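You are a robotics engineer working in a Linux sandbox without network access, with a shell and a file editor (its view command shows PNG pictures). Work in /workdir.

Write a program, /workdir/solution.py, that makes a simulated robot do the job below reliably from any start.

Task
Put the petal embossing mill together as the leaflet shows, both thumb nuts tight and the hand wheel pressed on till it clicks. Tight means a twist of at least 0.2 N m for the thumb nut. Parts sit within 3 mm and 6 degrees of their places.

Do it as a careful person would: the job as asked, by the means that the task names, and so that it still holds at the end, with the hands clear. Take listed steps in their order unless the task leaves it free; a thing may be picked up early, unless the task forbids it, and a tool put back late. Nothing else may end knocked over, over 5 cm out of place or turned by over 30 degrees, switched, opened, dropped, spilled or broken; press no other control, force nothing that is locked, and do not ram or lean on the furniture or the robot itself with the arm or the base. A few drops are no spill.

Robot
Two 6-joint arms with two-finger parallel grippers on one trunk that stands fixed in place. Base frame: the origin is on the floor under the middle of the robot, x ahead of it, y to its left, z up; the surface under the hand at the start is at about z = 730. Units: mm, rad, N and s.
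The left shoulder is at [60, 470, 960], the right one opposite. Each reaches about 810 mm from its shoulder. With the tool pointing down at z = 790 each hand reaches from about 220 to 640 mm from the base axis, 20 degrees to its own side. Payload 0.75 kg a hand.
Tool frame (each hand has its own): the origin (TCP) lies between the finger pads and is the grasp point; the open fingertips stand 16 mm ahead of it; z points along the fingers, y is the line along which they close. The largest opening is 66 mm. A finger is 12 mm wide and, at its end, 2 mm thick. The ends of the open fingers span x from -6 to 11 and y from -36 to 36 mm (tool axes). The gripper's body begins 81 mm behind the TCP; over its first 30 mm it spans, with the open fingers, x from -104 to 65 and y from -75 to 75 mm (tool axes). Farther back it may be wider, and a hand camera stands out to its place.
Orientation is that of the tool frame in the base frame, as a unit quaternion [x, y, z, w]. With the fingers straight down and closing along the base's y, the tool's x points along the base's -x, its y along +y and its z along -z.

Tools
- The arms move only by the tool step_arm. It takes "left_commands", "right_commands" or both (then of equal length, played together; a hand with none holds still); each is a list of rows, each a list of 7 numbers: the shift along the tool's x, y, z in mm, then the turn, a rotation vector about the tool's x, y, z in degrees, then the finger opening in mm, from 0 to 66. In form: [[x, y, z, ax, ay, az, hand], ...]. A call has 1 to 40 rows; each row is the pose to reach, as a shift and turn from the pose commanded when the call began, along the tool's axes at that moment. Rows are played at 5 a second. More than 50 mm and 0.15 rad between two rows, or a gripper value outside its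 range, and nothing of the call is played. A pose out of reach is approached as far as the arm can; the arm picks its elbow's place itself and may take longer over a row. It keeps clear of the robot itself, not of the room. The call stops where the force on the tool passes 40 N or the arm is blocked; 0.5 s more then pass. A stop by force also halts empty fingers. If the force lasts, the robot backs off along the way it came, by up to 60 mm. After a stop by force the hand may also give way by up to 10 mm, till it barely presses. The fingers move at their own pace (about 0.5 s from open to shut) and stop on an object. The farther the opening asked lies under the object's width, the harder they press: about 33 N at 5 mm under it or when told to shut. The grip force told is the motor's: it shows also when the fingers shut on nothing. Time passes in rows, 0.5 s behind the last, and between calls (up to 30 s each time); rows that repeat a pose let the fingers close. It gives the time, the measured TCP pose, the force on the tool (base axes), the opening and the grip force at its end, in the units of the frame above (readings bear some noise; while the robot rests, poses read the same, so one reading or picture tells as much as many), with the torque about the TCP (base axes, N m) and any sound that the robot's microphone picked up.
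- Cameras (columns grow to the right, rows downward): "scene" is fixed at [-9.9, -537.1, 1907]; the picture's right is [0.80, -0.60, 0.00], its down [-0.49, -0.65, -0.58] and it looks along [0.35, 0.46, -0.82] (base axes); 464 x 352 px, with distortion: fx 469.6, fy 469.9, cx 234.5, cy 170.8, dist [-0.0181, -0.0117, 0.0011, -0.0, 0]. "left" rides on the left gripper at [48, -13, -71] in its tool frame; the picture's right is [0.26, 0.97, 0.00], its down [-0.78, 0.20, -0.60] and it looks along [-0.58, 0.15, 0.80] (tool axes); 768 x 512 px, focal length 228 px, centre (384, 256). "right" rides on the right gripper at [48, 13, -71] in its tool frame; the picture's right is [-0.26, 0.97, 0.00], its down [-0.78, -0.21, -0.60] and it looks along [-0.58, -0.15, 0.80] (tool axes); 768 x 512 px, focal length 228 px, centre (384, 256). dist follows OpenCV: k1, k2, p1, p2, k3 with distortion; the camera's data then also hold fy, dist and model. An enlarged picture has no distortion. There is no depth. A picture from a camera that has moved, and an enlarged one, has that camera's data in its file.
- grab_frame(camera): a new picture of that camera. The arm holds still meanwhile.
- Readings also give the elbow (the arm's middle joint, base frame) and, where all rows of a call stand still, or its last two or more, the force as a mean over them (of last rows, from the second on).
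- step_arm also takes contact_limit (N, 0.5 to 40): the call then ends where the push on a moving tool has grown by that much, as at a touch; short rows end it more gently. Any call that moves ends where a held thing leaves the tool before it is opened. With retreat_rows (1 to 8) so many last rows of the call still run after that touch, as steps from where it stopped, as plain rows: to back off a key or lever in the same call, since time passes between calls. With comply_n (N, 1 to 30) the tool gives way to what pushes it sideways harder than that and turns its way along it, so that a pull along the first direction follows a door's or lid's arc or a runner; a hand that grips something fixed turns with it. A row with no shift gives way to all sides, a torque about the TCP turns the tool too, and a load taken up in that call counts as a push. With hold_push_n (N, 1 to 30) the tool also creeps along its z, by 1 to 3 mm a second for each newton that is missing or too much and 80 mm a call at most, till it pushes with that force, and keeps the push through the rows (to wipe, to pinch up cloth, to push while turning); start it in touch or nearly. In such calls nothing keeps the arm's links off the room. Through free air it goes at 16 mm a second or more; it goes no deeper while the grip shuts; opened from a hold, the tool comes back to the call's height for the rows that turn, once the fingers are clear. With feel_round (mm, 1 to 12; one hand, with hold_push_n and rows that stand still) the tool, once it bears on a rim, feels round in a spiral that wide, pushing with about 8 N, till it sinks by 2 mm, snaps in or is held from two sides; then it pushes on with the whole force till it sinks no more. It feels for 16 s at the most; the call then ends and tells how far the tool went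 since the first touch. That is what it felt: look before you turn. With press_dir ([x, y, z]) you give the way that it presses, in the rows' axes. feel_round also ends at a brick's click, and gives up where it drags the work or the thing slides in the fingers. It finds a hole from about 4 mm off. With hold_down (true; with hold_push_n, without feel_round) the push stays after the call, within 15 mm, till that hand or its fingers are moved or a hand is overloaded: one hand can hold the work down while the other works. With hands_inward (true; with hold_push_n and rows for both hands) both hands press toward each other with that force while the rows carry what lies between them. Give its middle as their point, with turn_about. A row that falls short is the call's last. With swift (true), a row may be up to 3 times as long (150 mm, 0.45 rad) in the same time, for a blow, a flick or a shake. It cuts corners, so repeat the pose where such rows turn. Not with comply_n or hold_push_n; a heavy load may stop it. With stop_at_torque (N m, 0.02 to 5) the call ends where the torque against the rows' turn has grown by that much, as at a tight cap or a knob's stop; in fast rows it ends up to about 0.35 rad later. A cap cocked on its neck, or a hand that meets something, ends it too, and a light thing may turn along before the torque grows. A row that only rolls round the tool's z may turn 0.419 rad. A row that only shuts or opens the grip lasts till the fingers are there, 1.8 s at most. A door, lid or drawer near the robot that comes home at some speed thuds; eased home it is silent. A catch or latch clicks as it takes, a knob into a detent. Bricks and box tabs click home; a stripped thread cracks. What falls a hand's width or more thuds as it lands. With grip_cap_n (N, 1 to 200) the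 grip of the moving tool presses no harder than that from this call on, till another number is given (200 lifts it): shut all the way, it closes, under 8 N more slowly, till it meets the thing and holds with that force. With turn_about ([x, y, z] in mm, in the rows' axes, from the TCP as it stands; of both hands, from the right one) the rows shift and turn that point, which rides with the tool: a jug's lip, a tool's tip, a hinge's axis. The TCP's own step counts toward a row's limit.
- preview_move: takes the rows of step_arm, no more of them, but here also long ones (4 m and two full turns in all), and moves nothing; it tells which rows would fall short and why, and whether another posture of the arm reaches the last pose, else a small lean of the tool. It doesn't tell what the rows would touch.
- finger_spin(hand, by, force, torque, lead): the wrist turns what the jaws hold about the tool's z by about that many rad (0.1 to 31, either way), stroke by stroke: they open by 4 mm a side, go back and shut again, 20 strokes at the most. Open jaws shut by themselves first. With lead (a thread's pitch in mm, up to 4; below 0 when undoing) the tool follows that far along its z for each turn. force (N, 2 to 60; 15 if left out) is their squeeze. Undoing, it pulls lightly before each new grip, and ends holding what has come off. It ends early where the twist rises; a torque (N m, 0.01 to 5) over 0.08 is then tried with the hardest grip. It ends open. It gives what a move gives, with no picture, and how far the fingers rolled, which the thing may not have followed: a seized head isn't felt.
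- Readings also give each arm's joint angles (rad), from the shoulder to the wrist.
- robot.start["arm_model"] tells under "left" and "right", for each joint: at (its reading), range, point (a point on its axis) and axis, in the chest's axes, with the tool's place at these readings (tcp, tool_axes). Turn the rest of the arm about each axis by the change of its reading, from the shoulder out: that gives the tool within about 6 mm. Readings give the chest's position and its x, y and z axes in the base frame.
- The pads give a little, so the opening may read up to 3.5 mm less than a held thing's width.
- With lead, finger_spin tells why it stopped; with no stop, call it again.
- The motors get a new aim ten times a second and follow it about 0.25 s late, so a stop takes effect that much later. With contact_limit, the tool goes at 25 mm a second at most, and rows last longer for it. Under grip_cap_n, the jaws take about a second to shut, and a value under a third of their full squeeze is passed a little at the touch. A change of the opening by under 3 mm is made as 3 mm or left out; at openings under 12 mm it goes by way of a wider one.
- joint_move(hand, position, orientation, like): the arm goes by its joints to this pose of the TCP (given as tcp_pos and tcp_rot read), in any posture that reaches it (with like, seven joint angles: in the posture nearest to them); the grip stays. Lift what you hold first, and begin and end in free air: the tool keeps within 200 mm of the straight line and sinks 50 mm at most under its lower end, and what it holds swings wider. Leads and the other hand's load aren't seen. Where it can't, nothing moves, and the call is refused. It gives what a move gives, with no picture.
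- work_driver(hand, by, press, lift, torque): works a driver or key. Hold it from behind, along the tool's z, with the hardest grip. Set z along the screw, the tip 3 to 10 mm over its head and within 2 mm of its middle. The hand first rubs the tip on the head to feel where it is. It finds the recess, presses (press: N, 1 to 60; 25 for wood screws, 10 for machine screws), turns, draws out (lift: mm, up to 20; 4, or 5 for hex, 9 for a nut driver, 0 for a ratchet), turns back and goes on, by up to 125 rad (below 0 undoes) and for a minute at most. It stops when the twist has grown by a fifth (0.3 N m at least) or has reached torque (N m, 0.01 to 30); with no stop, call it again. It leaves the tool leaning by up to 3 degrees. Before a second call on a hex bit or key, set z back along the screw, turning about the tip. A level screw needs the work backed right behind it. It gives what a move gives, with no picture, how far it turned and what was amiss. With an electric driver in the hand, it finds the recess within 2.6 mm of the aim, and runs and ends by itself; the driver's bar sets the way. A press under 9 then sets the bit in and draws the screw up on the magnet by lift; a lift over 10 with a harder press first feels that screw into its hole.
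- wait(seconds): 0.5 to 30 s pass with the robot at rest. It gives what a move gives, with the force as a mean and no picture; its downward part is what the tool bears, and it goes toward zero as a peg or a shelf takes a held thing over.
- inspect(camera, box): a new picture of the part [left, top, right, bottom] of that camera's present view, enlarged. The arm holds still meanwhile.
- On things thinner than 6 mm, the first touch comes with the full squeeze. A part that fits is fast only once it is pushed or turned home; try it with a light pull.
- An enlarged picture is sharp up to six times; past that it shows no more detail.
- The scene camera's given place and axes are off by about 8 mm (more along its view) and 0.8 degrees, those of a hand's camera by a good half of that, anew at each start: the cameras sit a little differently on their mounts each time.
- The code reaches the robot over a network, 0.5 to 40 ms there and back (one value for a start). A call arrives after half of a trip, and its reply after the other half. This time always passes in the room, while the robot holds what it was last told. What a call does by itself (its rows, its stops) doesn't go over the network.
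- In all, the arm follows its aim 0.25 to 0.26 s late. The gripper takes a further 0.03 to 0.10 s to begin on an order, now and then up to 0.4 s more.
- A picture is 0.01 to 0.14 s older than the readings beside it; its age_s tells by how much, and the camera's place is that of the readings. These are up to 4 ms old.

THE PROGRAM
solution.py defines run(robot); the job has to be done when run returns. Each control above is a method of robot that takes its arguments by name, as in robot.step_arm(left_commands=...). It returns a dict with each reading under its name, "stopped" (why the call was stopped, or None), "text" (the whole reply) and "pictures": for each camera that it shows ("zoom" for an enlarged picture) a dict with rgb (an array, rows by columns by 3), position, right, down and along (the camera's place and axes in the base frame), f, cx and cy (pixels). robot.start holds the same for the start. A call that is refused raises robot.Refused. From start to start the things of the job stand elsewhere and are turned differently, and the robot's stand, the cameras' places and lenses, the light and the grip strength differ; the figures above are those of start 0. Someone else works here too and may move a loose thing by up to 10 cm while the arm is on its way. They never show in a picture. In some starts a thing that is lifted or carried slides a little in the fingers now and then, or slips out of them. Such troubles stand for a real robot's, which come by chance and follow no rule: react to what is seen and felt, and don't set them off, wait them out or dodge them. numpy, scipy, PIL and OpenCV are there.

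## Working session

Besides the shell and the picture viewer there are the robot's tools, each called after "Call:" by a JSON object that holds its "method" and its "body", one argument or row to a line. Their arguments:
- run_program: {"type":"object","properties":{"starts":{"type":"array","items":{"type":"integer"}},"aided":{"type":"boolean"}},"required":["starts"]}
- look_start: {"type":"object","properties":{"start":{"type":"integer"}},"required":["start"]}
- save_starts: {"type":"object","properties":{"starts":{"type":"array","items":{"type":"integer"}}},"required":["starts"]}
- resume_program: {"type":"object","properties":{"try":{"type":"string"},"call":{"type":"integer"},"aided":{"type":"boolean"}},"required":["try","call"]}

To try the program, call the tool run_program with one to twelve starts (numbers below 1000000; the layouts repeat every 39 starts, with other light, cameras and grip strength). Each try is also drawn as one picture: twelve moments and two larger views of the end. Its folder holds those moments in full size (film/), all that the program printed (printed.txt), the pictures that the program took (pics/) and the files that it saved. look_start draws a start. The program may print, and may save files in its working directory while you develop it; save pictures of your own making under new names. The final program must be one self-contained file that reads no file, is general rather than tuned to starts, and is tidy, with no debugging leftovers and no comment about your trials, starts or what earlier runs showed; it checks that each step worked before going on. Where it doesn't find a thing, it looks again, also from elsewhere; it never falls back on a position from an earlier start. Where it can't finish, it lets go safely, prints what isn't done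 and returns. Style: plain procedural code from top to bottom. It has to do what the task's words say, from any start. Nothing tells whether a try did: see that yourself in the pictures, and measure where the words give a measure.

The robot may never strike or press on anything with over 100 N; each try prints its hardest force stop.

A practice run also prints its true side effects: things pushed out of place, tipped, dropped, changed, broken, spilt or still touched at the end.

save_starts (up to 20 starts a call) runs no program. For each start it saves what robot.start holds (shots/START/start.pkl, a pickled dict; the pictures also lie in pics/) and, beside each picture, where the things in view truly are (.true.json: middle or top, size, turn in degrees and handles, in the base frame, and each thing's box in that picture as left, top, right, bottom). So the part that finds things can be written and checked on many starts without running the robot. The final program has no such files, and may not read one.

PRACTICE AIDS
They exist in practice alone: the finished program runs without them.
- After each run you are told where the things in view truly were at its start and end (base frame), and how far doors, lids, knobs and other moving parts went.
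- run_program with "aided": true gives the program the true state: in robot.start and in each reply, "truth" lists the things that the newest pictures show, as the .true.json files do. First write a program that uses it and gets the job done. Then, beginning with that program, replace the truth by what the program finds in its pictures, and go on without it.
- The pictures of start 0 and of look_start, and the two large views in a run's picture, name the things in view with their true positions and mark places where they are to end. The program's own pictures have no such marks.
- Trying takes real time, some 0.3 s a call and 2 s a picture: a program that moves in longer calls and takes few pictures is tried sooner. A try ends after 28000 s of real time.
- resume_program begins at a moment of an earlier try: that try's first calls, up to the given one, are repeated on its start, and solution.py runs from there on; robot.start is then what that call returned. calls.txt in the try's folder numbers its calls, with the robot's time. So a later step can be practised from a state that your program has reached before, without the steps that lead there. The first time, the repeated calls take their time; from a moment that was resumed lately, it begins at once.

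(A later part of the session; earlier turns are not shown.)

```bash
cd /workdir; cat src/g_steps.py src/h_finish.py src/z_final.py
```

```text
# ---------------------------------------------------------------- taking and laying down

ATTEMPTS, SHORT_STAGE, FIRMEST_PUSH = 8, 2.5, 32.0


def holding():
    return next((h for h, arm in W.arms.items() if arm.held), None)


def let_go(h, play):
    """Open the fingers by play and draw the hand back along them."""
    arm = W.arms[h]
    thing, arm.held = arm.held, None
    if thing:
        thing.T = tool_pose(h) @ arm.grip
    set_fingers(h, max(arm.width, arm.opening if thing else 0) + play)
    glide(h, tool_pose(h) @ shift(-BACK_OFF * Z), 8)


def pick(thing, choice):
    """Take a loose part, looking at it twice on the way."""
    h, kind, arm = choice.h, thing.kind, W.arms[choice.h]
    hold, views = inv(thing.T) @ choice.T, []
    arm.fingers, arm.width = WIDE_OPEN, choice.width
    travel(h, joints_for(h, choice.T @ shift(-BACK_OFF * Z)))
    for back in (22, 12):
        before = thing.T @ shift(kind.model.centre)
        views.insert(0, look_at(h, thing))
        if not find_again(thing, views):
            forget(thing, thing.T)
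            glide(h, tool_pose(h) @ shift(-(BACK_OFF - 22) * (back < 22) * Z - 5 * Z))
            scan(look(h))
            raise Trouble(f'the {kind.name} is not where it was')
        moved = gap(before, thing.T @ shift(kind.model.centre))
        log(' seen again', moved[:3], moved[3:] / DEG) #D
        if np.linalg.norm(moved[:3]) > 12 or np.linalg.norm(moved[3:]) > 12 * DEG:
            raise Trouble(f'the {kind.name} lies differently now')
        arm.fingers = min(WIDE_OPEN, choice.width + 13)
        T = thing.T @ hold
        if back == 22:
            glide(h, T @ shift(-back * Z))
    try:
        for attempt in range(3):
            arrive(h, T @ shift(-back * Z), T[:3, 2], 1.0)
            push(h, T[:3, 2], back)
            if np.linalg.norm(gap(tool_pose(h), T)[:3]) < 1.8 + attempt / 2:
                break
        set_fingers(h, 0)
        log(' gripped', arm.opening, 'of', choice.width, W.reply[h + '_finger_force']) #D
        if not choice.final - 5 < arm.opening < choice.width + 2.5:
            raise Trouble(f'the fingers missed the {kind.name}')
    except Trouble:
        let_go(h, 13)
        raise
    grip = inv(tool_pose(h)) @ thing.T
    centred = shift(-carry(grip @ hold, [PAD])[0, 1] * Y) @ grip
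    arm.held, arm.width, arm.grip = thing, choice.final, choice.grip if choice.rough else centred
    glide(h, shift(30 * Z) @ tool_pose(h), 7)
    measure_grip(h, [look_at(h, thing)])
    return h


def measure_grip(h, views):
    """See how the held part sits between the fingers. It may have swung about the line between them."""
    arm, V = W.arms[h], views[0]
    kind, guess = arm.held.kind, V.tool @ arm.grip
    others, axes, pinch = covers(V, arm.held) + mill_shapes(), V.tool[:3, :3], carry(V.tool, [PAD])[0]
    fits = [fit_part(views, kind, guess, belief(guess, [3, 0.8, 3], 1.5, axes), others, (4, 2.5, 1.5, 1.2))]
    for swings, reach, widths in (((0, -4, 4), 5, (4, 2.5, 1.5, 1.2)), (range(-48, 49, 6), 14, (9, 6, 4, 2.5, 1.5, 1.2))):
        swung = [nudge(guess, np.r_[0, 0, 0, a * DEG * axes[:, 1]], pinch) for a in swings]
        fits += [fit_part(views, kind, T, belief(T, [4, 1.2, 4], [2, 3, 2], axes), others, widths)
                 for T in sweep(V, kind.model, swung, reach, others, 5)]
        fit = max(fits, key=lambda f: f.evidence + 0.12 * abs(f.evidence) * (f is fits[0]))
        if fit.score > 0.62:
            break
    change = gap(arm.grip @ shift(kind.model.centre), inv(V.tool) @ fit.T @ shift(kind.model.centre)) #D
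    show(V, kind.model, fit.T, others, f'grip {fit.score:.2f}'); log(' grip', fit.score, fit is fits[0], change[:3], change[3:] / DEG, 'opening', arm.opening) #D
    if fit.score > 0.35:
        arm.grip = inv(V.tool) @ fit.T


def put_down(h, seat=None):
    """Lay the held part on the board, ready for a better grasp."""
    arm = W.arms[h]
    for _ in range(3):
        choice = plan_relay(h, seat)
        site = choice.T @ arm.grip
        travel(h, joints_for(h, shift(60 * Z) @ choice.T) if in_reach(joints_for(h, shift(60 * Z) @ choice.T))
               else joints_for(h, shift(30 * Z) @ choice.T))
        scan(look(h))
        if clearance(carry(site[None], arm.held.kind.model.skin), 0, W.holders + mill_shapes() + loose_shapes())[0] > 10:
            break
    measure_grip(h, [look_at(h, arm.held)])
    arrive(h, shift(6 * Z) @ site @ inv(arm.grip), -Z, 2.5)
    push(h, -Z, 14, 2.0)
    let_go(h, 9)


def push(h, way, depth, lag=3.0, careful=0):
    """Go on along way in stages, until depth or until the tool is held up. So many stages at first are short ones."""
    rest = depth - SHORT_STAGE * careful
    count = int(rest / 6.1) + 1
    for stage in [SHORT_STAGE] * careful + [rest / count] * count:
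        if advance(h, stage * way) > lag:
            break


# ---------------------------------------------------------------- fitting parts in

def see_mill(h, seat, size):
    """Look at a seat, close up and whole. Gives the views and the frame's pose in them."""
    views = [look(h, seat, size), look(h)]
    F = sight_frame(views[::-1])
    if F is None and find_frame(views[1]):
        F = sight_frame([place_view(V) for V in views[::-1]])
    log(' frame seen', F is not None) #D
    return views, F


def share_in_view(h, q):
    """How much of the frame the held part would leave in view in a posture."""
    arm = W.arms[h]
    V = place_view(Record(hand=h, q=q, f=arm.focal, c=np.array([384, 256]), size=np.array([768, 512]), gripper=gripper(arm.opening, 1)))
    return len(visible(V, W.frame, frame_pose(), covers(V) + seated_shapes(), 9999)) / len(W.frame.at)


def peek(h):
    """Step aside to see the frame past the held part, and come back."""
    arm, here = W.arms[h], tool_pose(h)
    shifts = np.vstack([ring(r, z, 8) for r, z in ((50, 10), (90, 25))])
    turns = np.vstack([ring(0.3, z, 4) for z in (-0.5, 0, 0.5)])
    q = joints_for(h, pose(turn(turns) @ here[:3, :3], here[:3, 3] + shifts[:, None]).reshape(-1, 4, 4))
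    q = q[(strain(q) < 2) & (np.abs(q - arm.q).max(1) < 1.2)]
    q = q[free_room(h, q, arm.opening, obstacles() + W.leaflet) > 12]
    worth = np.array([share_in_view(h, p) for p in q]) - 0.02 * strain(q) - 0.02 * np.abs(q - arm.q).sum(1)
    for i in np.argsort(-worth)[:12:4]:
        travel(h, q[i])
        log(' peek', worth[i], share_in_view(h, q[i]), gap(here, tool_pose(h))) #D
        if see_mill(h, frame_pose()[:3, 3] + 80 * Z, 100)[1] is not None:
            return travel(h, joints_for(h, here))
    raise Trouble('the frame is not to be seen')


def aim(h, seat):
    """The tool pose that has the held part in its seat, by new pictures, and whether they show more than a sliver of the frame."""
    arm = W.arms[h]
    model = arm.held.kind.model
    here, there = middle_of(model, tool_pose(h) @ arm.grip), middle_of(model, frame_pose() @ seat)
    views, F = see_mill(h, 0.7 * here + 0.3 * there, 1.3 * model.radius + 0.4 * np.linalg.norm(here - there) + 8)
    seen = F is not None
    if not seen:
        F = refine(views, W.frame, frame_pose(), belief(frame_pose(), 0.4, 0.15), covers(views[0]) + seated_shapes(), (3, 2, 1.2)).T
        log(' sliver', gap(frame_pose(), F)[:3], gap(frame_pose(), F)[3:] / DEG) #D
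    measure_grip(h, views)
    show(views[0], [(model, views[0].tool @ arm.grip), (W.frame, F)], None, covers(views[0]) + mill_shapes(), 'aim') #D
    return F @ seat @ inv(arm.grip), seen


def bring(h, seat):
    """Carry the held part before its seat, and gives the seat as this grasp meets it. None if the grasp does not suit."""
    kind = W.arms[h].held.kind
    found = seat_options(kind, seat, present_grasp(h), [h])
    if not len(found.cost):
        return None
    choice = subset(found, np.argmin(found.cost))
    log('bring', choice.cost, 'tool z', choice.T[:3, 2], 'x', choice.T[:3, 0], 'q', joints_for(h, choice.T)) #D
    travel(h, joints_for(h, shift(-(kind.entry + 20) * frame_pose()[:3, :3] @ kind.way) @ choice.T))
    return seat @ kind.same[choice.same]


def press_home(h, way):
    """Push the held part along way, harder and harder, until it clicks. Gives whether it did.

    Shoulder and elbow are left to their friction, which bears the push and would else swamp the force reading.
    """
    arm = W.arms[h]
    light, levers = arm.q + lead(h, arm.q, 0.7 * arm.way), lever_arms(h, arm.q)
    round_waist = unit(levers[:, 0])
    for force in range(4, 46, 3):
        if clicked():
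            break
        check_stop(h, command(h, light + SOFTNESS * [1, 0, 0.17, 1, 1, 1] * (levers.T @ way) * force / 1000))
        log('   press', force, arm.force, 'real', -arm.force @ round_waist / (way @ round_waist), gap(tool_pose(h, arm.goal), tool_pose(h))[:3]) #D
        if -arm.force @ round_waist / (way @ round_waist) > FIRMEST_PUSH:
            break
    anchor(h)
    doubt_frame()
    return clicked()


def clicked():
    return 'snap' in W.heard or 'click' in W.heard


def short_of(h, T, way):
    return gap(tool_pose(h), T)[:3] @ way


def coax(h, T, way, short, firm):
    """Bear on a part that is held up on its way to T and urge it to every side in turn.

    Gives T, if firm moved to where the part has found its guide, or None if it stays stuck.
    """
    enough, found = max(short_of(h, T, way) - 3, short), None
    for k in range(12):
        side = (k > 0) * (1.2 + 0.15 * k) * turn(2.4 * k * way) @ unit(np.cross(way, X))
        bear(h, shift(side - short_of(h, T, way) * way) @ T, (5 if firm else 3.5) * way + firm * side, way + side / 2)
        log('   coax', k, 'side', side, 'left', gap(tool_pose(h), T)[:3], gap(tool_pose(h), T)[3:] / DEG, 'force', W.arms[h].force) #D
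        if short_of(h, T, way) < enough:
            T = found = shift(0.7 * firm * np.cross(way, np.cross(gap(T, tool_pose(h))[:3], way))) @ T
            break
    bear(h, shift(-short_of(h, T, way) * way) @ T, 0 * way, way)
    return found


def work_in(h, T, way, short):
    """Take the tool along way until it is at most so short of T, or stuck. A part that goes in level tips easily, so it is spared."""
    firm = way[2] < -0.5
    for count in range(12):
        depth = short_of(h, T, way) + 3
        if firm:
            push(h, way, depth, careful=2 * (count == 0))
        else:
            push(h, way, depth - short, 2.0, int((depth - short) / SHORT_STAGE))
        if short_of(h, T, way) >= short:
            T = coax(h, T, way, short, firm)
        if T is None or short_of(h, T, way) < short:
            break


def insert(h, seat):
    """Guide the held part into its seat."""
    kind, W.heard = W.arms[h].held.kind, ''
    T, seen = aim(h, seat)
    if not seen:
        peek(h)
        T = aim(h, seat)[0]
    way = frame_pose()[:3, :3] @ kind.way
    outside = shift(-(kind.entry + 15) * way) @ T
    try:
        arrive(h, shift(-(kind.entry + 6) * way) @ T, way, 1.2)
        if kind.entry > kind.gate + 5:
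            glide(h, shift(-(kind.gate + 4) * way) @ T, 7)
        for attempt in range(2):
            T = aim(h, seat)[0]
            arrive(h, shift(-kind.gate * way) @ T, way, 0.55)
            work_in(h, T, way, 1.5 + kind.snap)
            left = short_of(h, aim(h, seat)[0], way)
            log(' pushed', kind.name, 'of', kind.gate, 'left', left) #D
            if left < 2.5 + kind.snap and (not kind.snap or press_home(h, way)):
                return
            glide(h, shift(-(kind.gate + 2 - left) * way) @ tool_pose(h), 5)
        raise Trouble(f'the {kind.name} does not go in')
    except Trouble:
        glide(h, shift(short_of(h, outside, way) * way) @ tool_pose(h), 6)
        raise


def check_seat(h, thing, seat):
    """See whether a part just let go lies in its seat. If it does not seem to, look once more from elsewhere."""
    kind = thing.kind
    for again in (False, True):
        if again:
            go_and_see(middle_of(kind.model, thing.T), 190, [(h, W.arms[h].q)], [h])
        views, F = see_mill(h, middle_of(kind.model, thing.T), 1.3 * kind.model.radius + 15)
        T = (frame_pose() if F is None else F) @ seat
        others = covers(views[0], thing) + mill_shapes()
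        fits = [fit_part(views, kind, U, belief(U, 2.5, 3), others) for U in [T] + sweep(views[0], kind.model, [T], 6, others, 2)]
        fit = max(fits, key=lambda f: f.evidence + 0.1 * abs(f.evidence) * (f is fits[0]))
        miss = gap(T @ shift(kind.model.centre), fit.T @ shift(kind.model.centre))
        miss[3:] -= T[:3, :3] @ kind.axis * (miss[3:] @ T[:3, :3] @ kind.axis)
        show(views[0], kind.model, fit.T, others, f'seat {fit.score:.2f}'); log(' seat', kind.name, fit.score, miss[:3], miss[3:] / DEG, fit is fits[0], F is not None) #D
        thing.T = fit.T
        if fit.score > 0.4 and np.linalg.norm(miss[:3]) < 3 + kind.snap / 2 and np.linalg.norm(miss[3:]) < 6 * DEG:
            return True
    return False


def recover():
    """After a trouble: a hand that has lost its part opens, and the part is to be looked for."""
    doubt_frame()
    for h, arm in W.arms.items():
        if arm.held and take_in(W.robot.wait(seconds=0.5)) and has_slipped(arm):
            forget(arm.held, tool_pose(h) @ arm.grip)
            arm.held, arm.fingers = None, WIDE_OPEN


def choose(name, seat):
    """The loose part of this kind that is stuck in the seat, else the one that lies most to the seat's side."""
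    if missing(name) > 0:
        search([name], [] if W.lost_at is None else [W.lost_at])
    loose = [t for t in W.things if t.kind.name == name and t.seat is None]
    if not loose:
        raise Trouble(f'no {name} is to be found')
    return max(loose, key=lambda t: (np.linalg.norm(gap(frame_pose() @ seat, t.T)[:3]) < 45, t.T[1, 3] * seat[1, 3]))


def put_in(name, seat):
    """One go at bringing a part to its seat. Gives the part, or None if it was only laid down for a better grasp."""
    h = holding()
    if h is None:
        thing = choose(name, seat)
        choice = plan_pick(thing, seat)
        h = pick(thing, choice)
        if choice.rough:
            return put_down(h, seat)
    if W.arms[h].held.kind.name != name:
        return put_down(h)
    thing, as_held = W.arms[h].held, bring(h, seat)
    if as_held is None:
        return put_down(h, seat)
    insert(h, as_held)
    let_go(h, 7)
    if not check_seat(h, thing, as_held):
        raise Trouble(f'the {name} does not sit right')
    return thing


# ---------------------------------------------------------------- screwing a nut down

TWIST, SLIP_TWIST, MOST_TURNS = 0.33, 0.28, 9.5


def see_nut(h, thing):
    """Where the nut sits on its stud, as this hand's camera sees it."""
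    V = look_at(h, thing)
    others, upright = covers(V, thing) + mill_shapes(), shift(thing.T[:3, 3])
    fit = fit_part([V], thing.kind, upright, belief(upright, 3, 0.5), others, (14, 9, 6, 4, 2.5, 1.5, 1.2))
    if fit.score < 0.5:
        fit = best_match(V, thing.kind, [upright], 12, others)
    show(V, thing.kind.model, fit.T, others, f'nut {fit.score:.2f}') #D
    if fit.score < 0.45:
        raise Trouble('the thumb nut is not to be seen on its stud')
    thing.T = fit.T
    return fit.T[:3, 3]


def stroke(h, centre, angle):
    """Grip the nut and turn it, bearing down a little. Gives how far it went and whether it resisted."""
    arm = W.arms[h]
    set_fingers(h, 0)
    log('  closed', arm.opening, arm.force, arm.torque) #D
    if abs(arm.opening - arm.width + 1.5) > 3:
        raise Trouble('the fingers missed the thumb nut')
    start = tool_pose(h)
    poses = arc(start, centre, angle)
    poses[:, 2, 3] -= np.minimum(0.5 * np.arange(len(poses)), 1.5)
    reply = drive(h, joints_for(h, poses[1:]), stop_at_torque=TWIST)
    done = rotvec(inv(poses[len(poses) // 2]) @ tool_pose(h)) @ start[2, :3] + angle * (len(poses) // 2) / (len(poses) - 1)
    twist = np.dot(reply[h + '_wrist_torque'], tool_pose(h)[:3, 2]) / tool_pose(h)[2, 2]
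    log('  stroke', done / DEG, 'miss', gap(tool_pose(h), poses[-1])[:3], gap(tool_pose(h), poses[-1])[3:] / DEG, 'F', reply[h + '_ft_force'], 'M', reply[h + '_wrist_torque'], 'twist', twist, arm.opening, reply['stopped']) #D
    return done, twist > SLIP_TWIST or bool(reply['stopped'])


def tighten(thing, seat):
    """Screw a nut down stroke by stroke, until it sits on the bridge and resists twice running."""
    h, hold, angle = plan_strokes(thing.kind, seat)
    arm, turned, resisted = W.arms[h], 0.0, 0
    arm.width, arm.fingers = thing.kind.widths[0], thing.kind.widths[0] + 13
    travel(h, joints_for(h, shift(thing.T[:3, 3]) @ hold @ shift(-BACK_OFF * Z)))
    glide(h, shift(see_nut(h, thing)) @ hold @ shift(-12 * Z), 8)
    try:
        while resisted < 2 and -turned < 2 * np.pi * MOST_TURNS:
            centre = see_nut(h, thing)
            miss = gap(tool_pose(h), shift(centre) @ hold)
            log(' nut at', carry(inv(frame_pose()), [centre])[0], 'turned', turned / DEG, 'miss', miss[:3], miss[3:] / DEG); truth_log(h) #D
            if np.linalg.norm(miss[:3]) > 2:
                arrive(h, shift(centre) @ hold, hold[:3, 2], 1.2)
            done, hard = stroke(h, centre, angle)
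            turned, resisted = turned + done, (resisted + 1) * hard
            set_fingers(h, arm.width + 13)
            if resisted < 2:
                drive(h, joints_for(h, arc(shift(centre) @ hold, centre, done)[::-1]))
    finally:
        doubt_frame()
        let_go(h, 13)
    lowered = shift((BRIDGE_TOP - THREAD_TOP) * Z) @ seat
    if resisted < 2 or not check_seat(h, thing, lowered):
        raise Trouble('the thumb nut does not come tight')
    return lowered


# ---------------------------------------------------------------- the job

def make_room():
    """Before the mill grows, bring the parts that it would hem in out into the open."""
    for step, (name, place) in enumerate(SEATS):
        for thing in [t for t in W.things if t.kind.name == name and not t.kind.lifted]:
            try:
                if not holding() and hemmed_in(thing, step):
                    log('hemmed in', name, thing.T[:3, 3]) #D
                    put_down(pick(thing, plan_pick(thing, shift(place))), shift(place))
            except Trouble as trouble:
                log('TROUBLE', trouble) #D
                recover()


def mount(name, seat):
    """Put one part in its seat, trying again after a trouble."""
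    thing, troubles = None, 0
    for _ in range(3 * ATTEMPTS):
        try:
            thing = thing or put_in(name, seat)
            if thing:
                thing.seat = tighten(thing, seat) if name == 'thumb nut' else seat
                return
        except Trouble as trouble:
            log('TROUBLE', trouble) #D
            troubles += 1
            if troubles == ATTEMPTS:
                raise
            recover()
    raise Trouble(f'no grasp brings the {name} to its place')


def clear_hands():
    """Lay down what is still held and take both hands away from the work."""
    for h in sorted(SIDE, key=lambda h: W.arms[h].held is None):
        for _ in range(3):
            try:
                if W.arms[h].held:
                    put_down(h)
                travel(h, home(h), alone=False)
                break
            except Trouble:
                recover()


def run(robot):
    done = 0
    try:
        begin(robot)
        survey()
        make_room()
        for name, place in SEATS:
            mount(name, shift(place))
            done += 1
        print('The mill is put together.')
    except Trouble as trouble:
        print(f'Stopped, as {trouble}. Not done: {", ".join(name for name, _ in SEATS[done:])}.')
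    clear_hands()
```

```bash
cd /workdir; cat src/d_motion.py src/a_geom.py
```

```text
# ---------------------------------------------------------------- what the robot knows

W = Record()
TABLE_Z, BOARD_THICKNESS, WIDE_OPEN = 730.0, 9.0, 66.0
STAND = solid([box(-300, 182, -640, 640, 780, 836)] + [lathe([(85, 836), (70, 1000)], 8, 60, 470 * s) for s in (1, -1)])


def camera_pose(h, q, offsets):
    return forward(h, q + offsets[:6]) @ pose(turn(offsets[9:]), offsets[6:9]) @ W.arms[h].mount


def offsets_of(h, state=None):
    """The calibration of an arm: six joint offsets, then the shift and turn of its hand."""
    return (W.state if state is None else state)[:12] if h == 'left' else (W.state if state is None else state)[12:24]


def frame_pose(state=None):
    state = W.state if state is None else state
    return pose(turn(state[27] * Z), state[24:27])


def tool_pose(h, q=None):
    offsets = offsets_of(h)
    return forward(h, (W.arms[h].q if q is None else q) + offsets[:6]) @ pose(turn(offsets[9:]), offsets[6:9])


def joints_for(h, T):
    offsets = offsets_of(h)
    return backward(h, T @ inv(pose(turn(offsets[9:]), offsets[6:9]))) - offsets[:6]


def in_reach(q):
    return ((q > JOINT_LOW) & (q < JOINT_HIGH)).all(-1)


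def seated_shapes():
    return [(t.kind.model, frame_pose() @ t.seat) for t in W.things if t.seat is not None]


def loose_shapes(skip=None):
    return [(t.kind.model, t.T) for t in W.things if t.seat is None and t is not skip and not any(t is a.held for a in W.arms.values())]


def mill_shapes():
    return [(W.frame, frame_pose())] + seated_shapes() if W.frame_known else []


def obstacles(skip=None):
    return W.fixed + W.holders + mill_shapes() + loose_shapes(skip)


def clearance(points, spare, shapes, far=25.0):
    """For each row of points, the least room to the shapes, up to far."""
    room = np.full(len(points), far)
    spare = np.broadcast_to(spare, points.shape[1])
    row_low, row_high = points.min(1), points.max(1)
    for model, T in shapes:
        corners = carry(T, box(*np.c_[model.low, model.high].ravel()))
        low, high = corners.min(0) - far, corners.max(0) + far
        rows = np.flatnonzero(((row_high > low) & (row_low < high)).all(1))
        r, c = np.nonzero(((points[rows] > low) & (points[rows] < high)).all(2))
        for k in range(0, len(r), 20000):
            i, j = rows[r[k:k + 20000]], c[k:k + 20000]
            np.minimum.at(room, i, distance(model, carry(inv(T), points[i, j])) - spare[j])
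    return room


def hand_room(h, q, opening, shapes):
    """The room that hand and forearm have in the postures q. The thin studs are tested against the hand's body."""
    points, spare = hand_skin(opening)
    _, elbow, wrist, _ = links(h, q + offsets_of(h)[:6])
    T = tool_pose(h, q)
    forearm = wrist[:, None] + np.linspace(0, 0.5, 5)[:, None] * (elbow - wrist)[:, None] - 38 * Z
    room = clearance(np.concatenate([carry(T, points), forearm], 1), np.r_[spare, np.full(5, 15)], shapes)
    if any(model is W.frame for model, _ in shapes):
        studs = carry(inv(T) @ frame_pose(), np.array([[s * STUD_X, s * CHEEK_Y, STUD_TOP - 3] for s in (1, -1)]))
        room = np.minimum(room, distance(gripper(opening, 4), studs.reshape(-1, 3)).reshape(-1, 2).min(1) - 6)
    return room


def free_room(h, q, opening, shapes):
    """The room that the hand has together with what it holds."""
    arm = W.arms[h]
    room = hand_room(h, q, opening, shapes)
    if arm.held:
        room = np.minimum(room, clearance(carry(tool_pose(h, q) @ arm.grip, arm.held.kind.model.skin), 0, shapes))
    return room


# ---------------------------------------------------------------- moving

DROOP = np.array([0, -0.17, -0.04, -1.0, -0.8, 0]) * DEG
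FRICTION = np.array([0.11, 0.6, 0.31, 0.15, 0.07, 0.13]) * DEG
FRICTION_BY_LOAD = np.array([0, 0.066, 0, 0, 0, 0]) * DEG
RUN_UP = np.array([0.2, 0.7, 0.5, 0.3, 0.5, 0.3]) * DEG
SOFTNESS = np.array([0.38, 0.15, 0.12, 1.0, 0.57, 4.0]) * DEG


def take_in(reply):
    """Note the readings of a reply. The coarse joint angles are sharpened by the tool's position."""
    for h, arm in W.arms.items():
        q = np.delete(reply[h + '_joint angles'], 2)
        J = lever_arms(h, q)
        arm.q = q + J.T @ np.linalg.solve(J @ J.T + 350 ** 2 * np.eye(3), reply[h + '_tcp_pos'] - forward(h, q)[:3, 3])
        arm.opening, arm.force, arm.torque = reply[h + '_opening'], np.array(reply[h + '_ft_force']), np.array(reply[h + '_wrist_torque'])
    W.heard += str(reply.get('heard') or '')
    W.reply = reply; hear(reply) #D
    return reply


def lead(h, q, way):
    """How far the aim must lie from q for the soft joints to stop there when they come from the given sides."""
    arm = W.arms[h]
    torques = weight_torques(h, q, arm.held.kind.mass if arm.held else 0.0)
    return DROOP * torques + way * (FRICTION + FRICTION_BY_LOAD * np.abs(torques)) + np.where(way > 0, *arm.trim)


def command(h, aim):
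    """Send the joints to an aim. This is the more exact way to move, and it leaves the aim known."""
    T = forward(h, aim)
    try:
        reply = W.robot.joint_move(hand=h, position=T[:3, 3].tolist(), like=np.insert(aim, 2, 0).tolist(),
                                   orientation=Rotation.from_matrix(T[:3, :3]).as_quat().tolist())
    except W.robot.Refused as refusal:
        raise Trouble(f'the {h} arm cannot move so: {refusal}')
    W.arms[h].aim = aim
    return take_in(reply)


def anchor(h):
    """Let the arm rest where it stands."""
    arm = W.arms[h]
    arm.goal = arm.q
    command(h, arm.q + (lead(h, arm.q, np.ones(6)) + lead(h, arm.q, -np.ones(6))) / 2)


def has_slipped(arm):
    return arm.held is not None and arm.opening < arm.width - 6


def check_stop(h, reply):
    """Any stop is a trouble, but for one at a torque that was asked for. So is a part that has left the fingers."""
    arm = W.arms[h]
    if reply['stopped']:
        log('stopped', reply['stopped'], arm.force, arm.torque, arm.q) #D
        anchor(h)
        if 'torque grew' not in reply['stopped']:
            raise Trouble(f'the {h} arm was stopped: {reply["stopped"]}')
    if has_slipped(arm):
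        raise Trouble(f'the {arm.held.kind.name} has slipped')


def step(h, q, way, learn=0.0):
    """A short move to the posture q, each joint going the given way. The allowance learns this share of the miss."""
    arm = W.arms[h]
    arm.goal, arm.way = q, way
    check_stop(h, command(h, q + lead(h, q, way)))
    note_drive(h, learn) #D
    J = lever_arms(h, q) * FRICTION ** 0.5
    miss = 0.25 * (q - arm.q) + 0.75 * FRICTION ** 0.5 * (np.linalg.pinv(J) @ lever_arms(h, q) @ (q - arm.q))
    arm.trim = np.clip(arm.trim + learn * np.clip(miss, -0.6 * DEG, 0.6 * DEG) * np.array([way > 0, way < 0]), -0.9 * DEG, 0.9 * DEG)


def drive(h, path, **options):
    """Take the arm through the postures of path, one a row, making up for droop and friction."""
    arm = W.arms[h]
    aims, last, moved = [arm.aim], arm.q, np.zeros(6, bool)
    for q in path:
        going = np.abs(q - last) > 0.02 * DEG
        arm.way, last, moved = np.where(going, np.sign(q - last), arm.way), np.where(going, q, last), moved | going
        aim = np.where(moved, last + lead(h, last, arm.way), arm.aim)
        row = gap(forward(h, aims[-1]), forward(h, aim))
        n = int(max(np.linalg.norm(row[:3]) / 46, np.linalg.norm(row[3:]) / 0.14)) + 1
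        aims += list(np.linspace(aims[-1], aim, n + 1)[1:])
    for k in range(1, len(aims), 40):
        steps = inv(forward(h, arm.aim)) @ forward(h, np.array(aims[k:k + 40]))
        rows = np.c_[steps[:, :3, 3], rotvec(steps) / DEG, np.full(len(steps), arm.fingers)]
        try:
            reply = take_in(W.robot.step_arm(**{h + '_commands': rows.tolist()}, **options))
        except W.robot.Refused as refusal:
            raise Trouble(f'the {h} arm cannot move so: {refusal}')
        arm.aim, arm.goal = aims[k:k + 40][-1], last
        check_stop(h, reply)
        if reply['stopped']:
            break
    return reply


def path_length(h, q):
    T = forward(h, q)
    turns = np.linalg.norm(rotvec(inv(T[:-1]) @ T[1:]), axis=1)
    steps = np.max([np.linalg.norm(np.diff(T[:, :3, 3], axis=0), axis=1), 270 * turns, 200 * np.abs(np.diff(q, axis=0)).max(1)], 0)
    return np.r_[0, np.cumsum(steps)]


def follow(h, q, speed, **options):
    """Go along a finely spaced path at up to speed mm a row, starting and ending gently."""
    s, marks = path_length(h, q), [0.0]
    while marks[-1] < s[-1]:
        marks.append(marks[-1] + min(speed, 1.2 + 1.5 * marks[-1], 8 + 0.8 * (s[-1] - marks[-1])))
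    marks = s[-1] * (1 - np.array(marks[-2::-1] or [0]) / (marks[-1] + 1e-9))
    return drive(h, np.array([np.interp(marks, s, joint) for joint in q.T]).T, **options)


def line(h, A, B, n=15):
    """Postures along a straight line between two tool poses."""
    q = joints_for(h, between(A, B, np.linspace(0, 1, n)))
    if not ((q > LIMIT_LOW) & (q < LIMIT_HIGH))[1:].all() or np.abs(np.diff(q, axis=0)).max() > 0.5:
        raise Trouble(f'the {h} arm cannot reach there')
    return q


def glide(h, T, speed=12, **options):
    return follow(h, line(h, tool_pose(h), T), speed, **options)


def arrive(h, T, way, within):
    """Bring the tool to within so many mm of the line through T along way, with every joint ready to go on along it."""
    if np.linalg.norm(gap(tool_pose(h), T)[:3]) > 16:
        glide(h, shift(-6 * way) @ T)
    q, beyond = line(h, T, shift(8 * way) @ T, 2)
    sides = np.where(beyond >= q, 1, -1)
    for attempt in range(6):
        run_up = q - sides * RUN_UP
        back = np.where(np.abs(run_up - W.arms[h].q) > 0.1 * DEG, np.sign(run_up - W.arms[h].q), -sides)
        step(h, run_up, back, 0.6 * (attempt > 0))
        step(h, q, sides, 0.6 if attempt > 1 else 0.9)
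        miss = gap(tool_pose(h), T)
        log('   arrive', miss[:3], miss[3:] / DEG) #D
        if np.linalg.norm(np.cross(miss[:3], way)) < within * (1 + attempt / 7) and abs(miss[:3] @ way) < 1 + within:
            break


def advance(h, offset):
    """Go on from the last goal by a short offset, steering back to the line. Gives how far the tool then lags behind."""
    arm, along = W.arms[h], unit(offset)
    start = tool_pose(h, arm.goal)
    end, aside = shift(offset) @ start, np.cross(along, np.cross(gap(tool_pose(h), start)[:3], along))
    before, q = line(h, shift(-along) @ end, end, 2)
    way = np.where(np.abs(q - before) > 0.02 * DEG, np.sign(q - before), arm.way)
    steered = joints_for(h, shift(0.7 * np.clip(aside, -1.2, 1.2)) @ end)
    aim = arm.aim + steered - arm.goal + lead(h, q, way) - lead(h, arm.goal, arm.way)
    arm.goal, arm.way = q, way
    check_stop(h, command(h, aim))
    note_drive(h, 0) #D
    log('   advance', offset, 'miss', gap(tool_pose(h), end)[:3], gap(tool_pose(h), end)[3:] / DEG, 'force', arm.force) #D
    return gap(tool_pose(h), end)[:3] @ along


def bear(h, T, force, motion):
    """Let the tool, held up at T, bear on with a force, every joint ready to go on along motion."""
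    arm = W.arms[h]
    arm.goal, beyond = line(h, T, shift(motion) @ T, 2)
    arm.way = np.where(beyond >= arm.goal, 1, -1)
    check_stop(h, command(h, arm.goal + lead(h, arm.goal, arm.way) + SOFTNESS * (force @ lever_arms(h, arm.goal)) / 1000))


def set_fingers(h, opening, **options):
    W.arms[h].fingers = float(np.clip(opening, 0, WIDE_OPEN))
    return drive(h, [W.arms[h].q] * 2, **options)


def route(h, goal):
    """A path to the posture goal that keeps clear of everything known, lifted no higher than need be."""
    start, opening = W.arms[h].q, max(W.arms[h].opening, W.arms[h].fingers)

    def lifted(q, height):
        raised = np.clip(joints_for(h, shift(height * Z) @ tool_pose(h, q)), JOINT_LOW, JOINT_HIGH)
        return raised if np.abs(raised - q).max() < 1.2 else q - [0, height / 500, 0, 0, 0, 0]

    heights = (0, 35, 80, 140, 220)
    ways = [[start, lifted(start, a), lifted((start + goal) / 2, m), lifted(goal, b), goal]
            for a in heights for b in heights for m in {(a + b) / 2, max(a, b) + 70}]
    paths = [np.vstack([np.linspace(p, q, int(np.abs(q - p).max() / 0.03) + 1, endpoint=False) for p, q in zip(w, w[1:])] + [goal])
             for w in ways]
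    shapes = obstacles() + W.leaflet + W.unseen
    ends, best = free_room(h, np.array([start, goal]), opening, shapes), (-np.inf, None)
    for path, s in sorted(((p, path_length(h, p)) for p in paths), key=lambda c: c[1][-1]):
        need = np.minimum(18, np.minimum(ends[0] + 0.15 * s, ends[1] + 0.15 * (s[-1] - s)) - 1.5)
        margin = (free_room(h, path, opening, shapes) - need).min()
        if margin > best[0]:
            best = margin, path
        if margin > 0:
            break
    if best[0] < -5:
        raise Trouble(f'the {h} arm has no free way')
    return best[1]


def home(h):
    return joints_for(h, pose(pointing(0.0, 0.2), [340, 445 * SIDE[h], 1010]))


def travel(h, goal, alone=True):
    """Take the arm to a posture. The other arm gets out of the way first, unless it has work there."""
    other = W.arms[h].other
    if alone and np.abs(W.arms[other].q - home(other)).max() > 0.2:
        follow(other, route(other, home(other)), 40)
    if np.abs(goal - W.arms[h].q).max() > 0.003:
        follow(h, route(h, goal), 30 if W.arms[h].held else 40)
"""Assembles the petal embossing mill with two arms, guided by the hand cameras.

Every part has an edge model that is fitted to the pictures. The frame serves as the
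calibration target for the arms, a grasp search finds a way from where a part lies to
its seat, and the last millimetres are steered by seeing part and frame in one picture.
Mill coordinates: origin on the board under the rollers, x away from the feed socket,
y along the rollers away from the hand wheel. Units: mm, rad, N.
"""
from types import SimpleNamespace as Record

import cv2
import numpy as np
from scipy.spatial import ConvexHull
from scipy.spatial.transform import Rotation

DEG = np.pi / 180
X, Y, Z = np.eye(3)


class Trouble(Exception):
    """A step did not go as planned."""


# ---------------------------------------------------------------- poses

def unit(v):
    return np.asarray(v, float) / np.linalg.norm(v, axis=-1, keepdims=True)


def turn(v):
    """Rotation matrices from rotation vectors."""
    v = np.asarray(v, float)
    return Rotation.from_rotvec(v.reshape(-1, 3)).as_matrix().reshape(v.shape + (3,))


def rotvec(R):
    return Rotation.from_matrix(R[..., :3, :3].reshape(-1, 3, 3)).as_rotvec().reshape(R.shape[:-2] + (3,))


def pose(R=np.eye(3), p=np.zeros(3)):
    T = np.zeros(np.broadcast_shapes(np.shape(R)[:-2], np.shape(p)[:-1]) + (4, 4))
    T[..., :3, :3], T[..., :3, 3], T[..., 3, 3] = R, p, 1
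    return T


def shift(p):
    return pose(p=p)


def spin(v):
    return pose(turn(v))


def inv(T):
    R = T[..., :3, :3].swapaxes(-1, -2)
    return pose(R, -(R @ T[..., :3, 3:])[..., 0])


def carry(T, points):
    return np.asarray(points, float) @ T[..., :3, :3].swapaxes(-1, -2) + T[..., None, :3, 3]


def nudge(T, d, centre):
    """T turned by d[3:] about a centre and shifted by d[:3]."""
    R = turn(d[3:])
    return pose(R, centre - R @ centre + d[:3]) @ T


def gap(A, B):
    """The shift and turn that lead from pose A to pose B, in the axes they are given in."""
    return np.r_[B[:3, 3] - A[:3, 3], rotvec(B[:3, :3] @ A[:3, :3].T)]


def between(A, B, s):
    d, s = gap(A, B), np.asarray(s, float)[..., None]
    return pose(turn(s * d[3:]) @ A[:3, :3], A[:3, 3] + s * d[:3])


def arc(T, centre, angle):
    """Poses that take T round an upright axis through centre, at most six degrees apart."""
    return shift(centre) @ spin(np.outer(np.linspace(0, angle, int(abs(angle) / (6 * DEG)) + 2), Z)) @ shift(-centre) @ T


def align(a, b):
    """The shortest turn from direction a to direction b."""
    c = np.cross(a, b)
    return turn(c / (np.linalg.norm(c) + 1e-12) * np.arctan2(np.linalg.norm(c), a @ b))


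def pointing(yaw, tilt=0.0, roll=0.0):
    """Tool axes with the fingers down, leaning by tilt toward the compass direction yaw."""
    return turn(np.multiply.outer(yaw, Z)) @ turn(np.multiply.outer(np.pi - tilt, Y)) @ turn(np.multiply.outer(roll, Z))


# ---------------------------------------------------------------- arm kinematics

SIDE = {'left': 1, 'right': -1}
UPPER, FORE, HAND, KINK = 305.9, 300.0, 199.7, 0.1974
LIMIT_LOW = np.array([-3.03, -1.79, 0.3, -3.03, 0.04, -3.04])
LIMIT_HIGH = np.array([3.03, 1.215, 3.08, 3.03, 2.18, 3.04])
JOINT_LOW = LIMIT_LOW + [0.1, 0.1, 0.22, 0.1, 0.15, 0.1]
JOINT_HIGH = LIMIT_HIGH - [0.1, 0.03, 0.1, 0.1, 0.08, 0.1]
CAMERA_MOUNT = {'left': pose(turn(np.array([-31.16, -23.98, 72.4]) * DEG), [48.0, -12.6, -70.8]),
                'right': pose(turn(np.array([-25.69, -33.39, 100.79]) * DEG), [48.0, 12.9, -70.6])}


def shoulder(h):
    return np.array([60.0, 470.0 * SIDE[h], 960.0])


def links(h, q):
    """Joint axes, elbow, wrist and tool pose for joint angles q."""
    s, q = SIDE[h], np.moveaxis(np.asarray(q, float), -1, 0)[..., None]
    waist = turn(-s * q[0] * Z)
    upper = waist @ turn((q[1] + KINK) * Y)
    fore = upper @ turn((q[2] - KINK) * Y) @ turn(-s * q[3] * Z)
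    tool = fore @ turn(q[4] * Y) @ turn(-s * q[5] * Z)
    elbow = shoulder(h) + UPPER * upper[..., 2]
    wrist = elbow + FORE * fore[..., 2]
    axes = np.stack([-s * waist[..., 2], waist[..., 1], waist[..., 1], -s * fore[..., 2], fore[..., 1], -s * tool[..., 2]], -2)
    return axes, elbow, wrist, pose(tool, wrist + HAND * tool[..., 2])


def forward(h, q):
    return links(h, q)[3]


def lever_arms(h, q):
    """How the tool's position changes with each joint."""
    axes, elbow, wrist, T = links(h, q)
    return np.cross(axes, T[:3, 3] - np.array([shoulder(h), shoulder(h), elbow, elbow, wrist, wrist])).T


def backward(h, T):
    """Joint angles for tool poses; out of reach, the elbow comes out straight."""
    s = SIDE[h]
    w = T[..., :3, 3] - HAND * T[..., :3, 2] - shoulder(h)
    bend = np.arccos(np.clip(((w * w).sum(-1) - UPPER ** 2 - FORE ** 2) / (2 * UPPER * FORE), -1, 1))
    azimuth = np.arctan2(w[..., 1], w[..., 0])
    lean = np.arctan2(np.hypot(w[..., 0], w[..., 1]), w[..., 2]) - np.arctan2(FORE * np.sin(bend), UPPER + FORE * np.cos(bend))
    M = turn(np.multiply.outer(-lean - bend, Y)) @ turn(np.multiply.outer(-azimuth, Z)) @ T[..., :3, :3]
    return np.stack([-s * azimuth, lean - KINK, bend + KINK, -s * np.arctan2(M[..., 1, 2], M[..., 0, 2]),
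                     np.arccos(np.clip(M[..., 2, 2], -1, 1)), -s * np.arctan2(M[..., 2, 1], -M[..., 2, 0])], -1)


def weight_torques(h, q, load=0.0):
    """Torques (N m) that the arm's weight and a load (kg) put on the joints."""
    axes, elbow, wrist, T = links(h, q)
    base = shoulder(h) + 0 * elbow
    pivots = np.stack([base, base, elbow, elbow, wrist, wrist], -2)
    masses = [(0.8, (base + elbow) / 2, 2), (0.9, (elbow + wrist) / 2, 3), (1.0, wrist + 80 * T[..., :3, 2], 6), (load, T[..., :3, 3], 6)]
    return sum(-0.00981 * m * np.cross(axes, at[..., None, :] - pivots)[..., 2] * (np.arange(6) < n) for m, at, n in masses)
```

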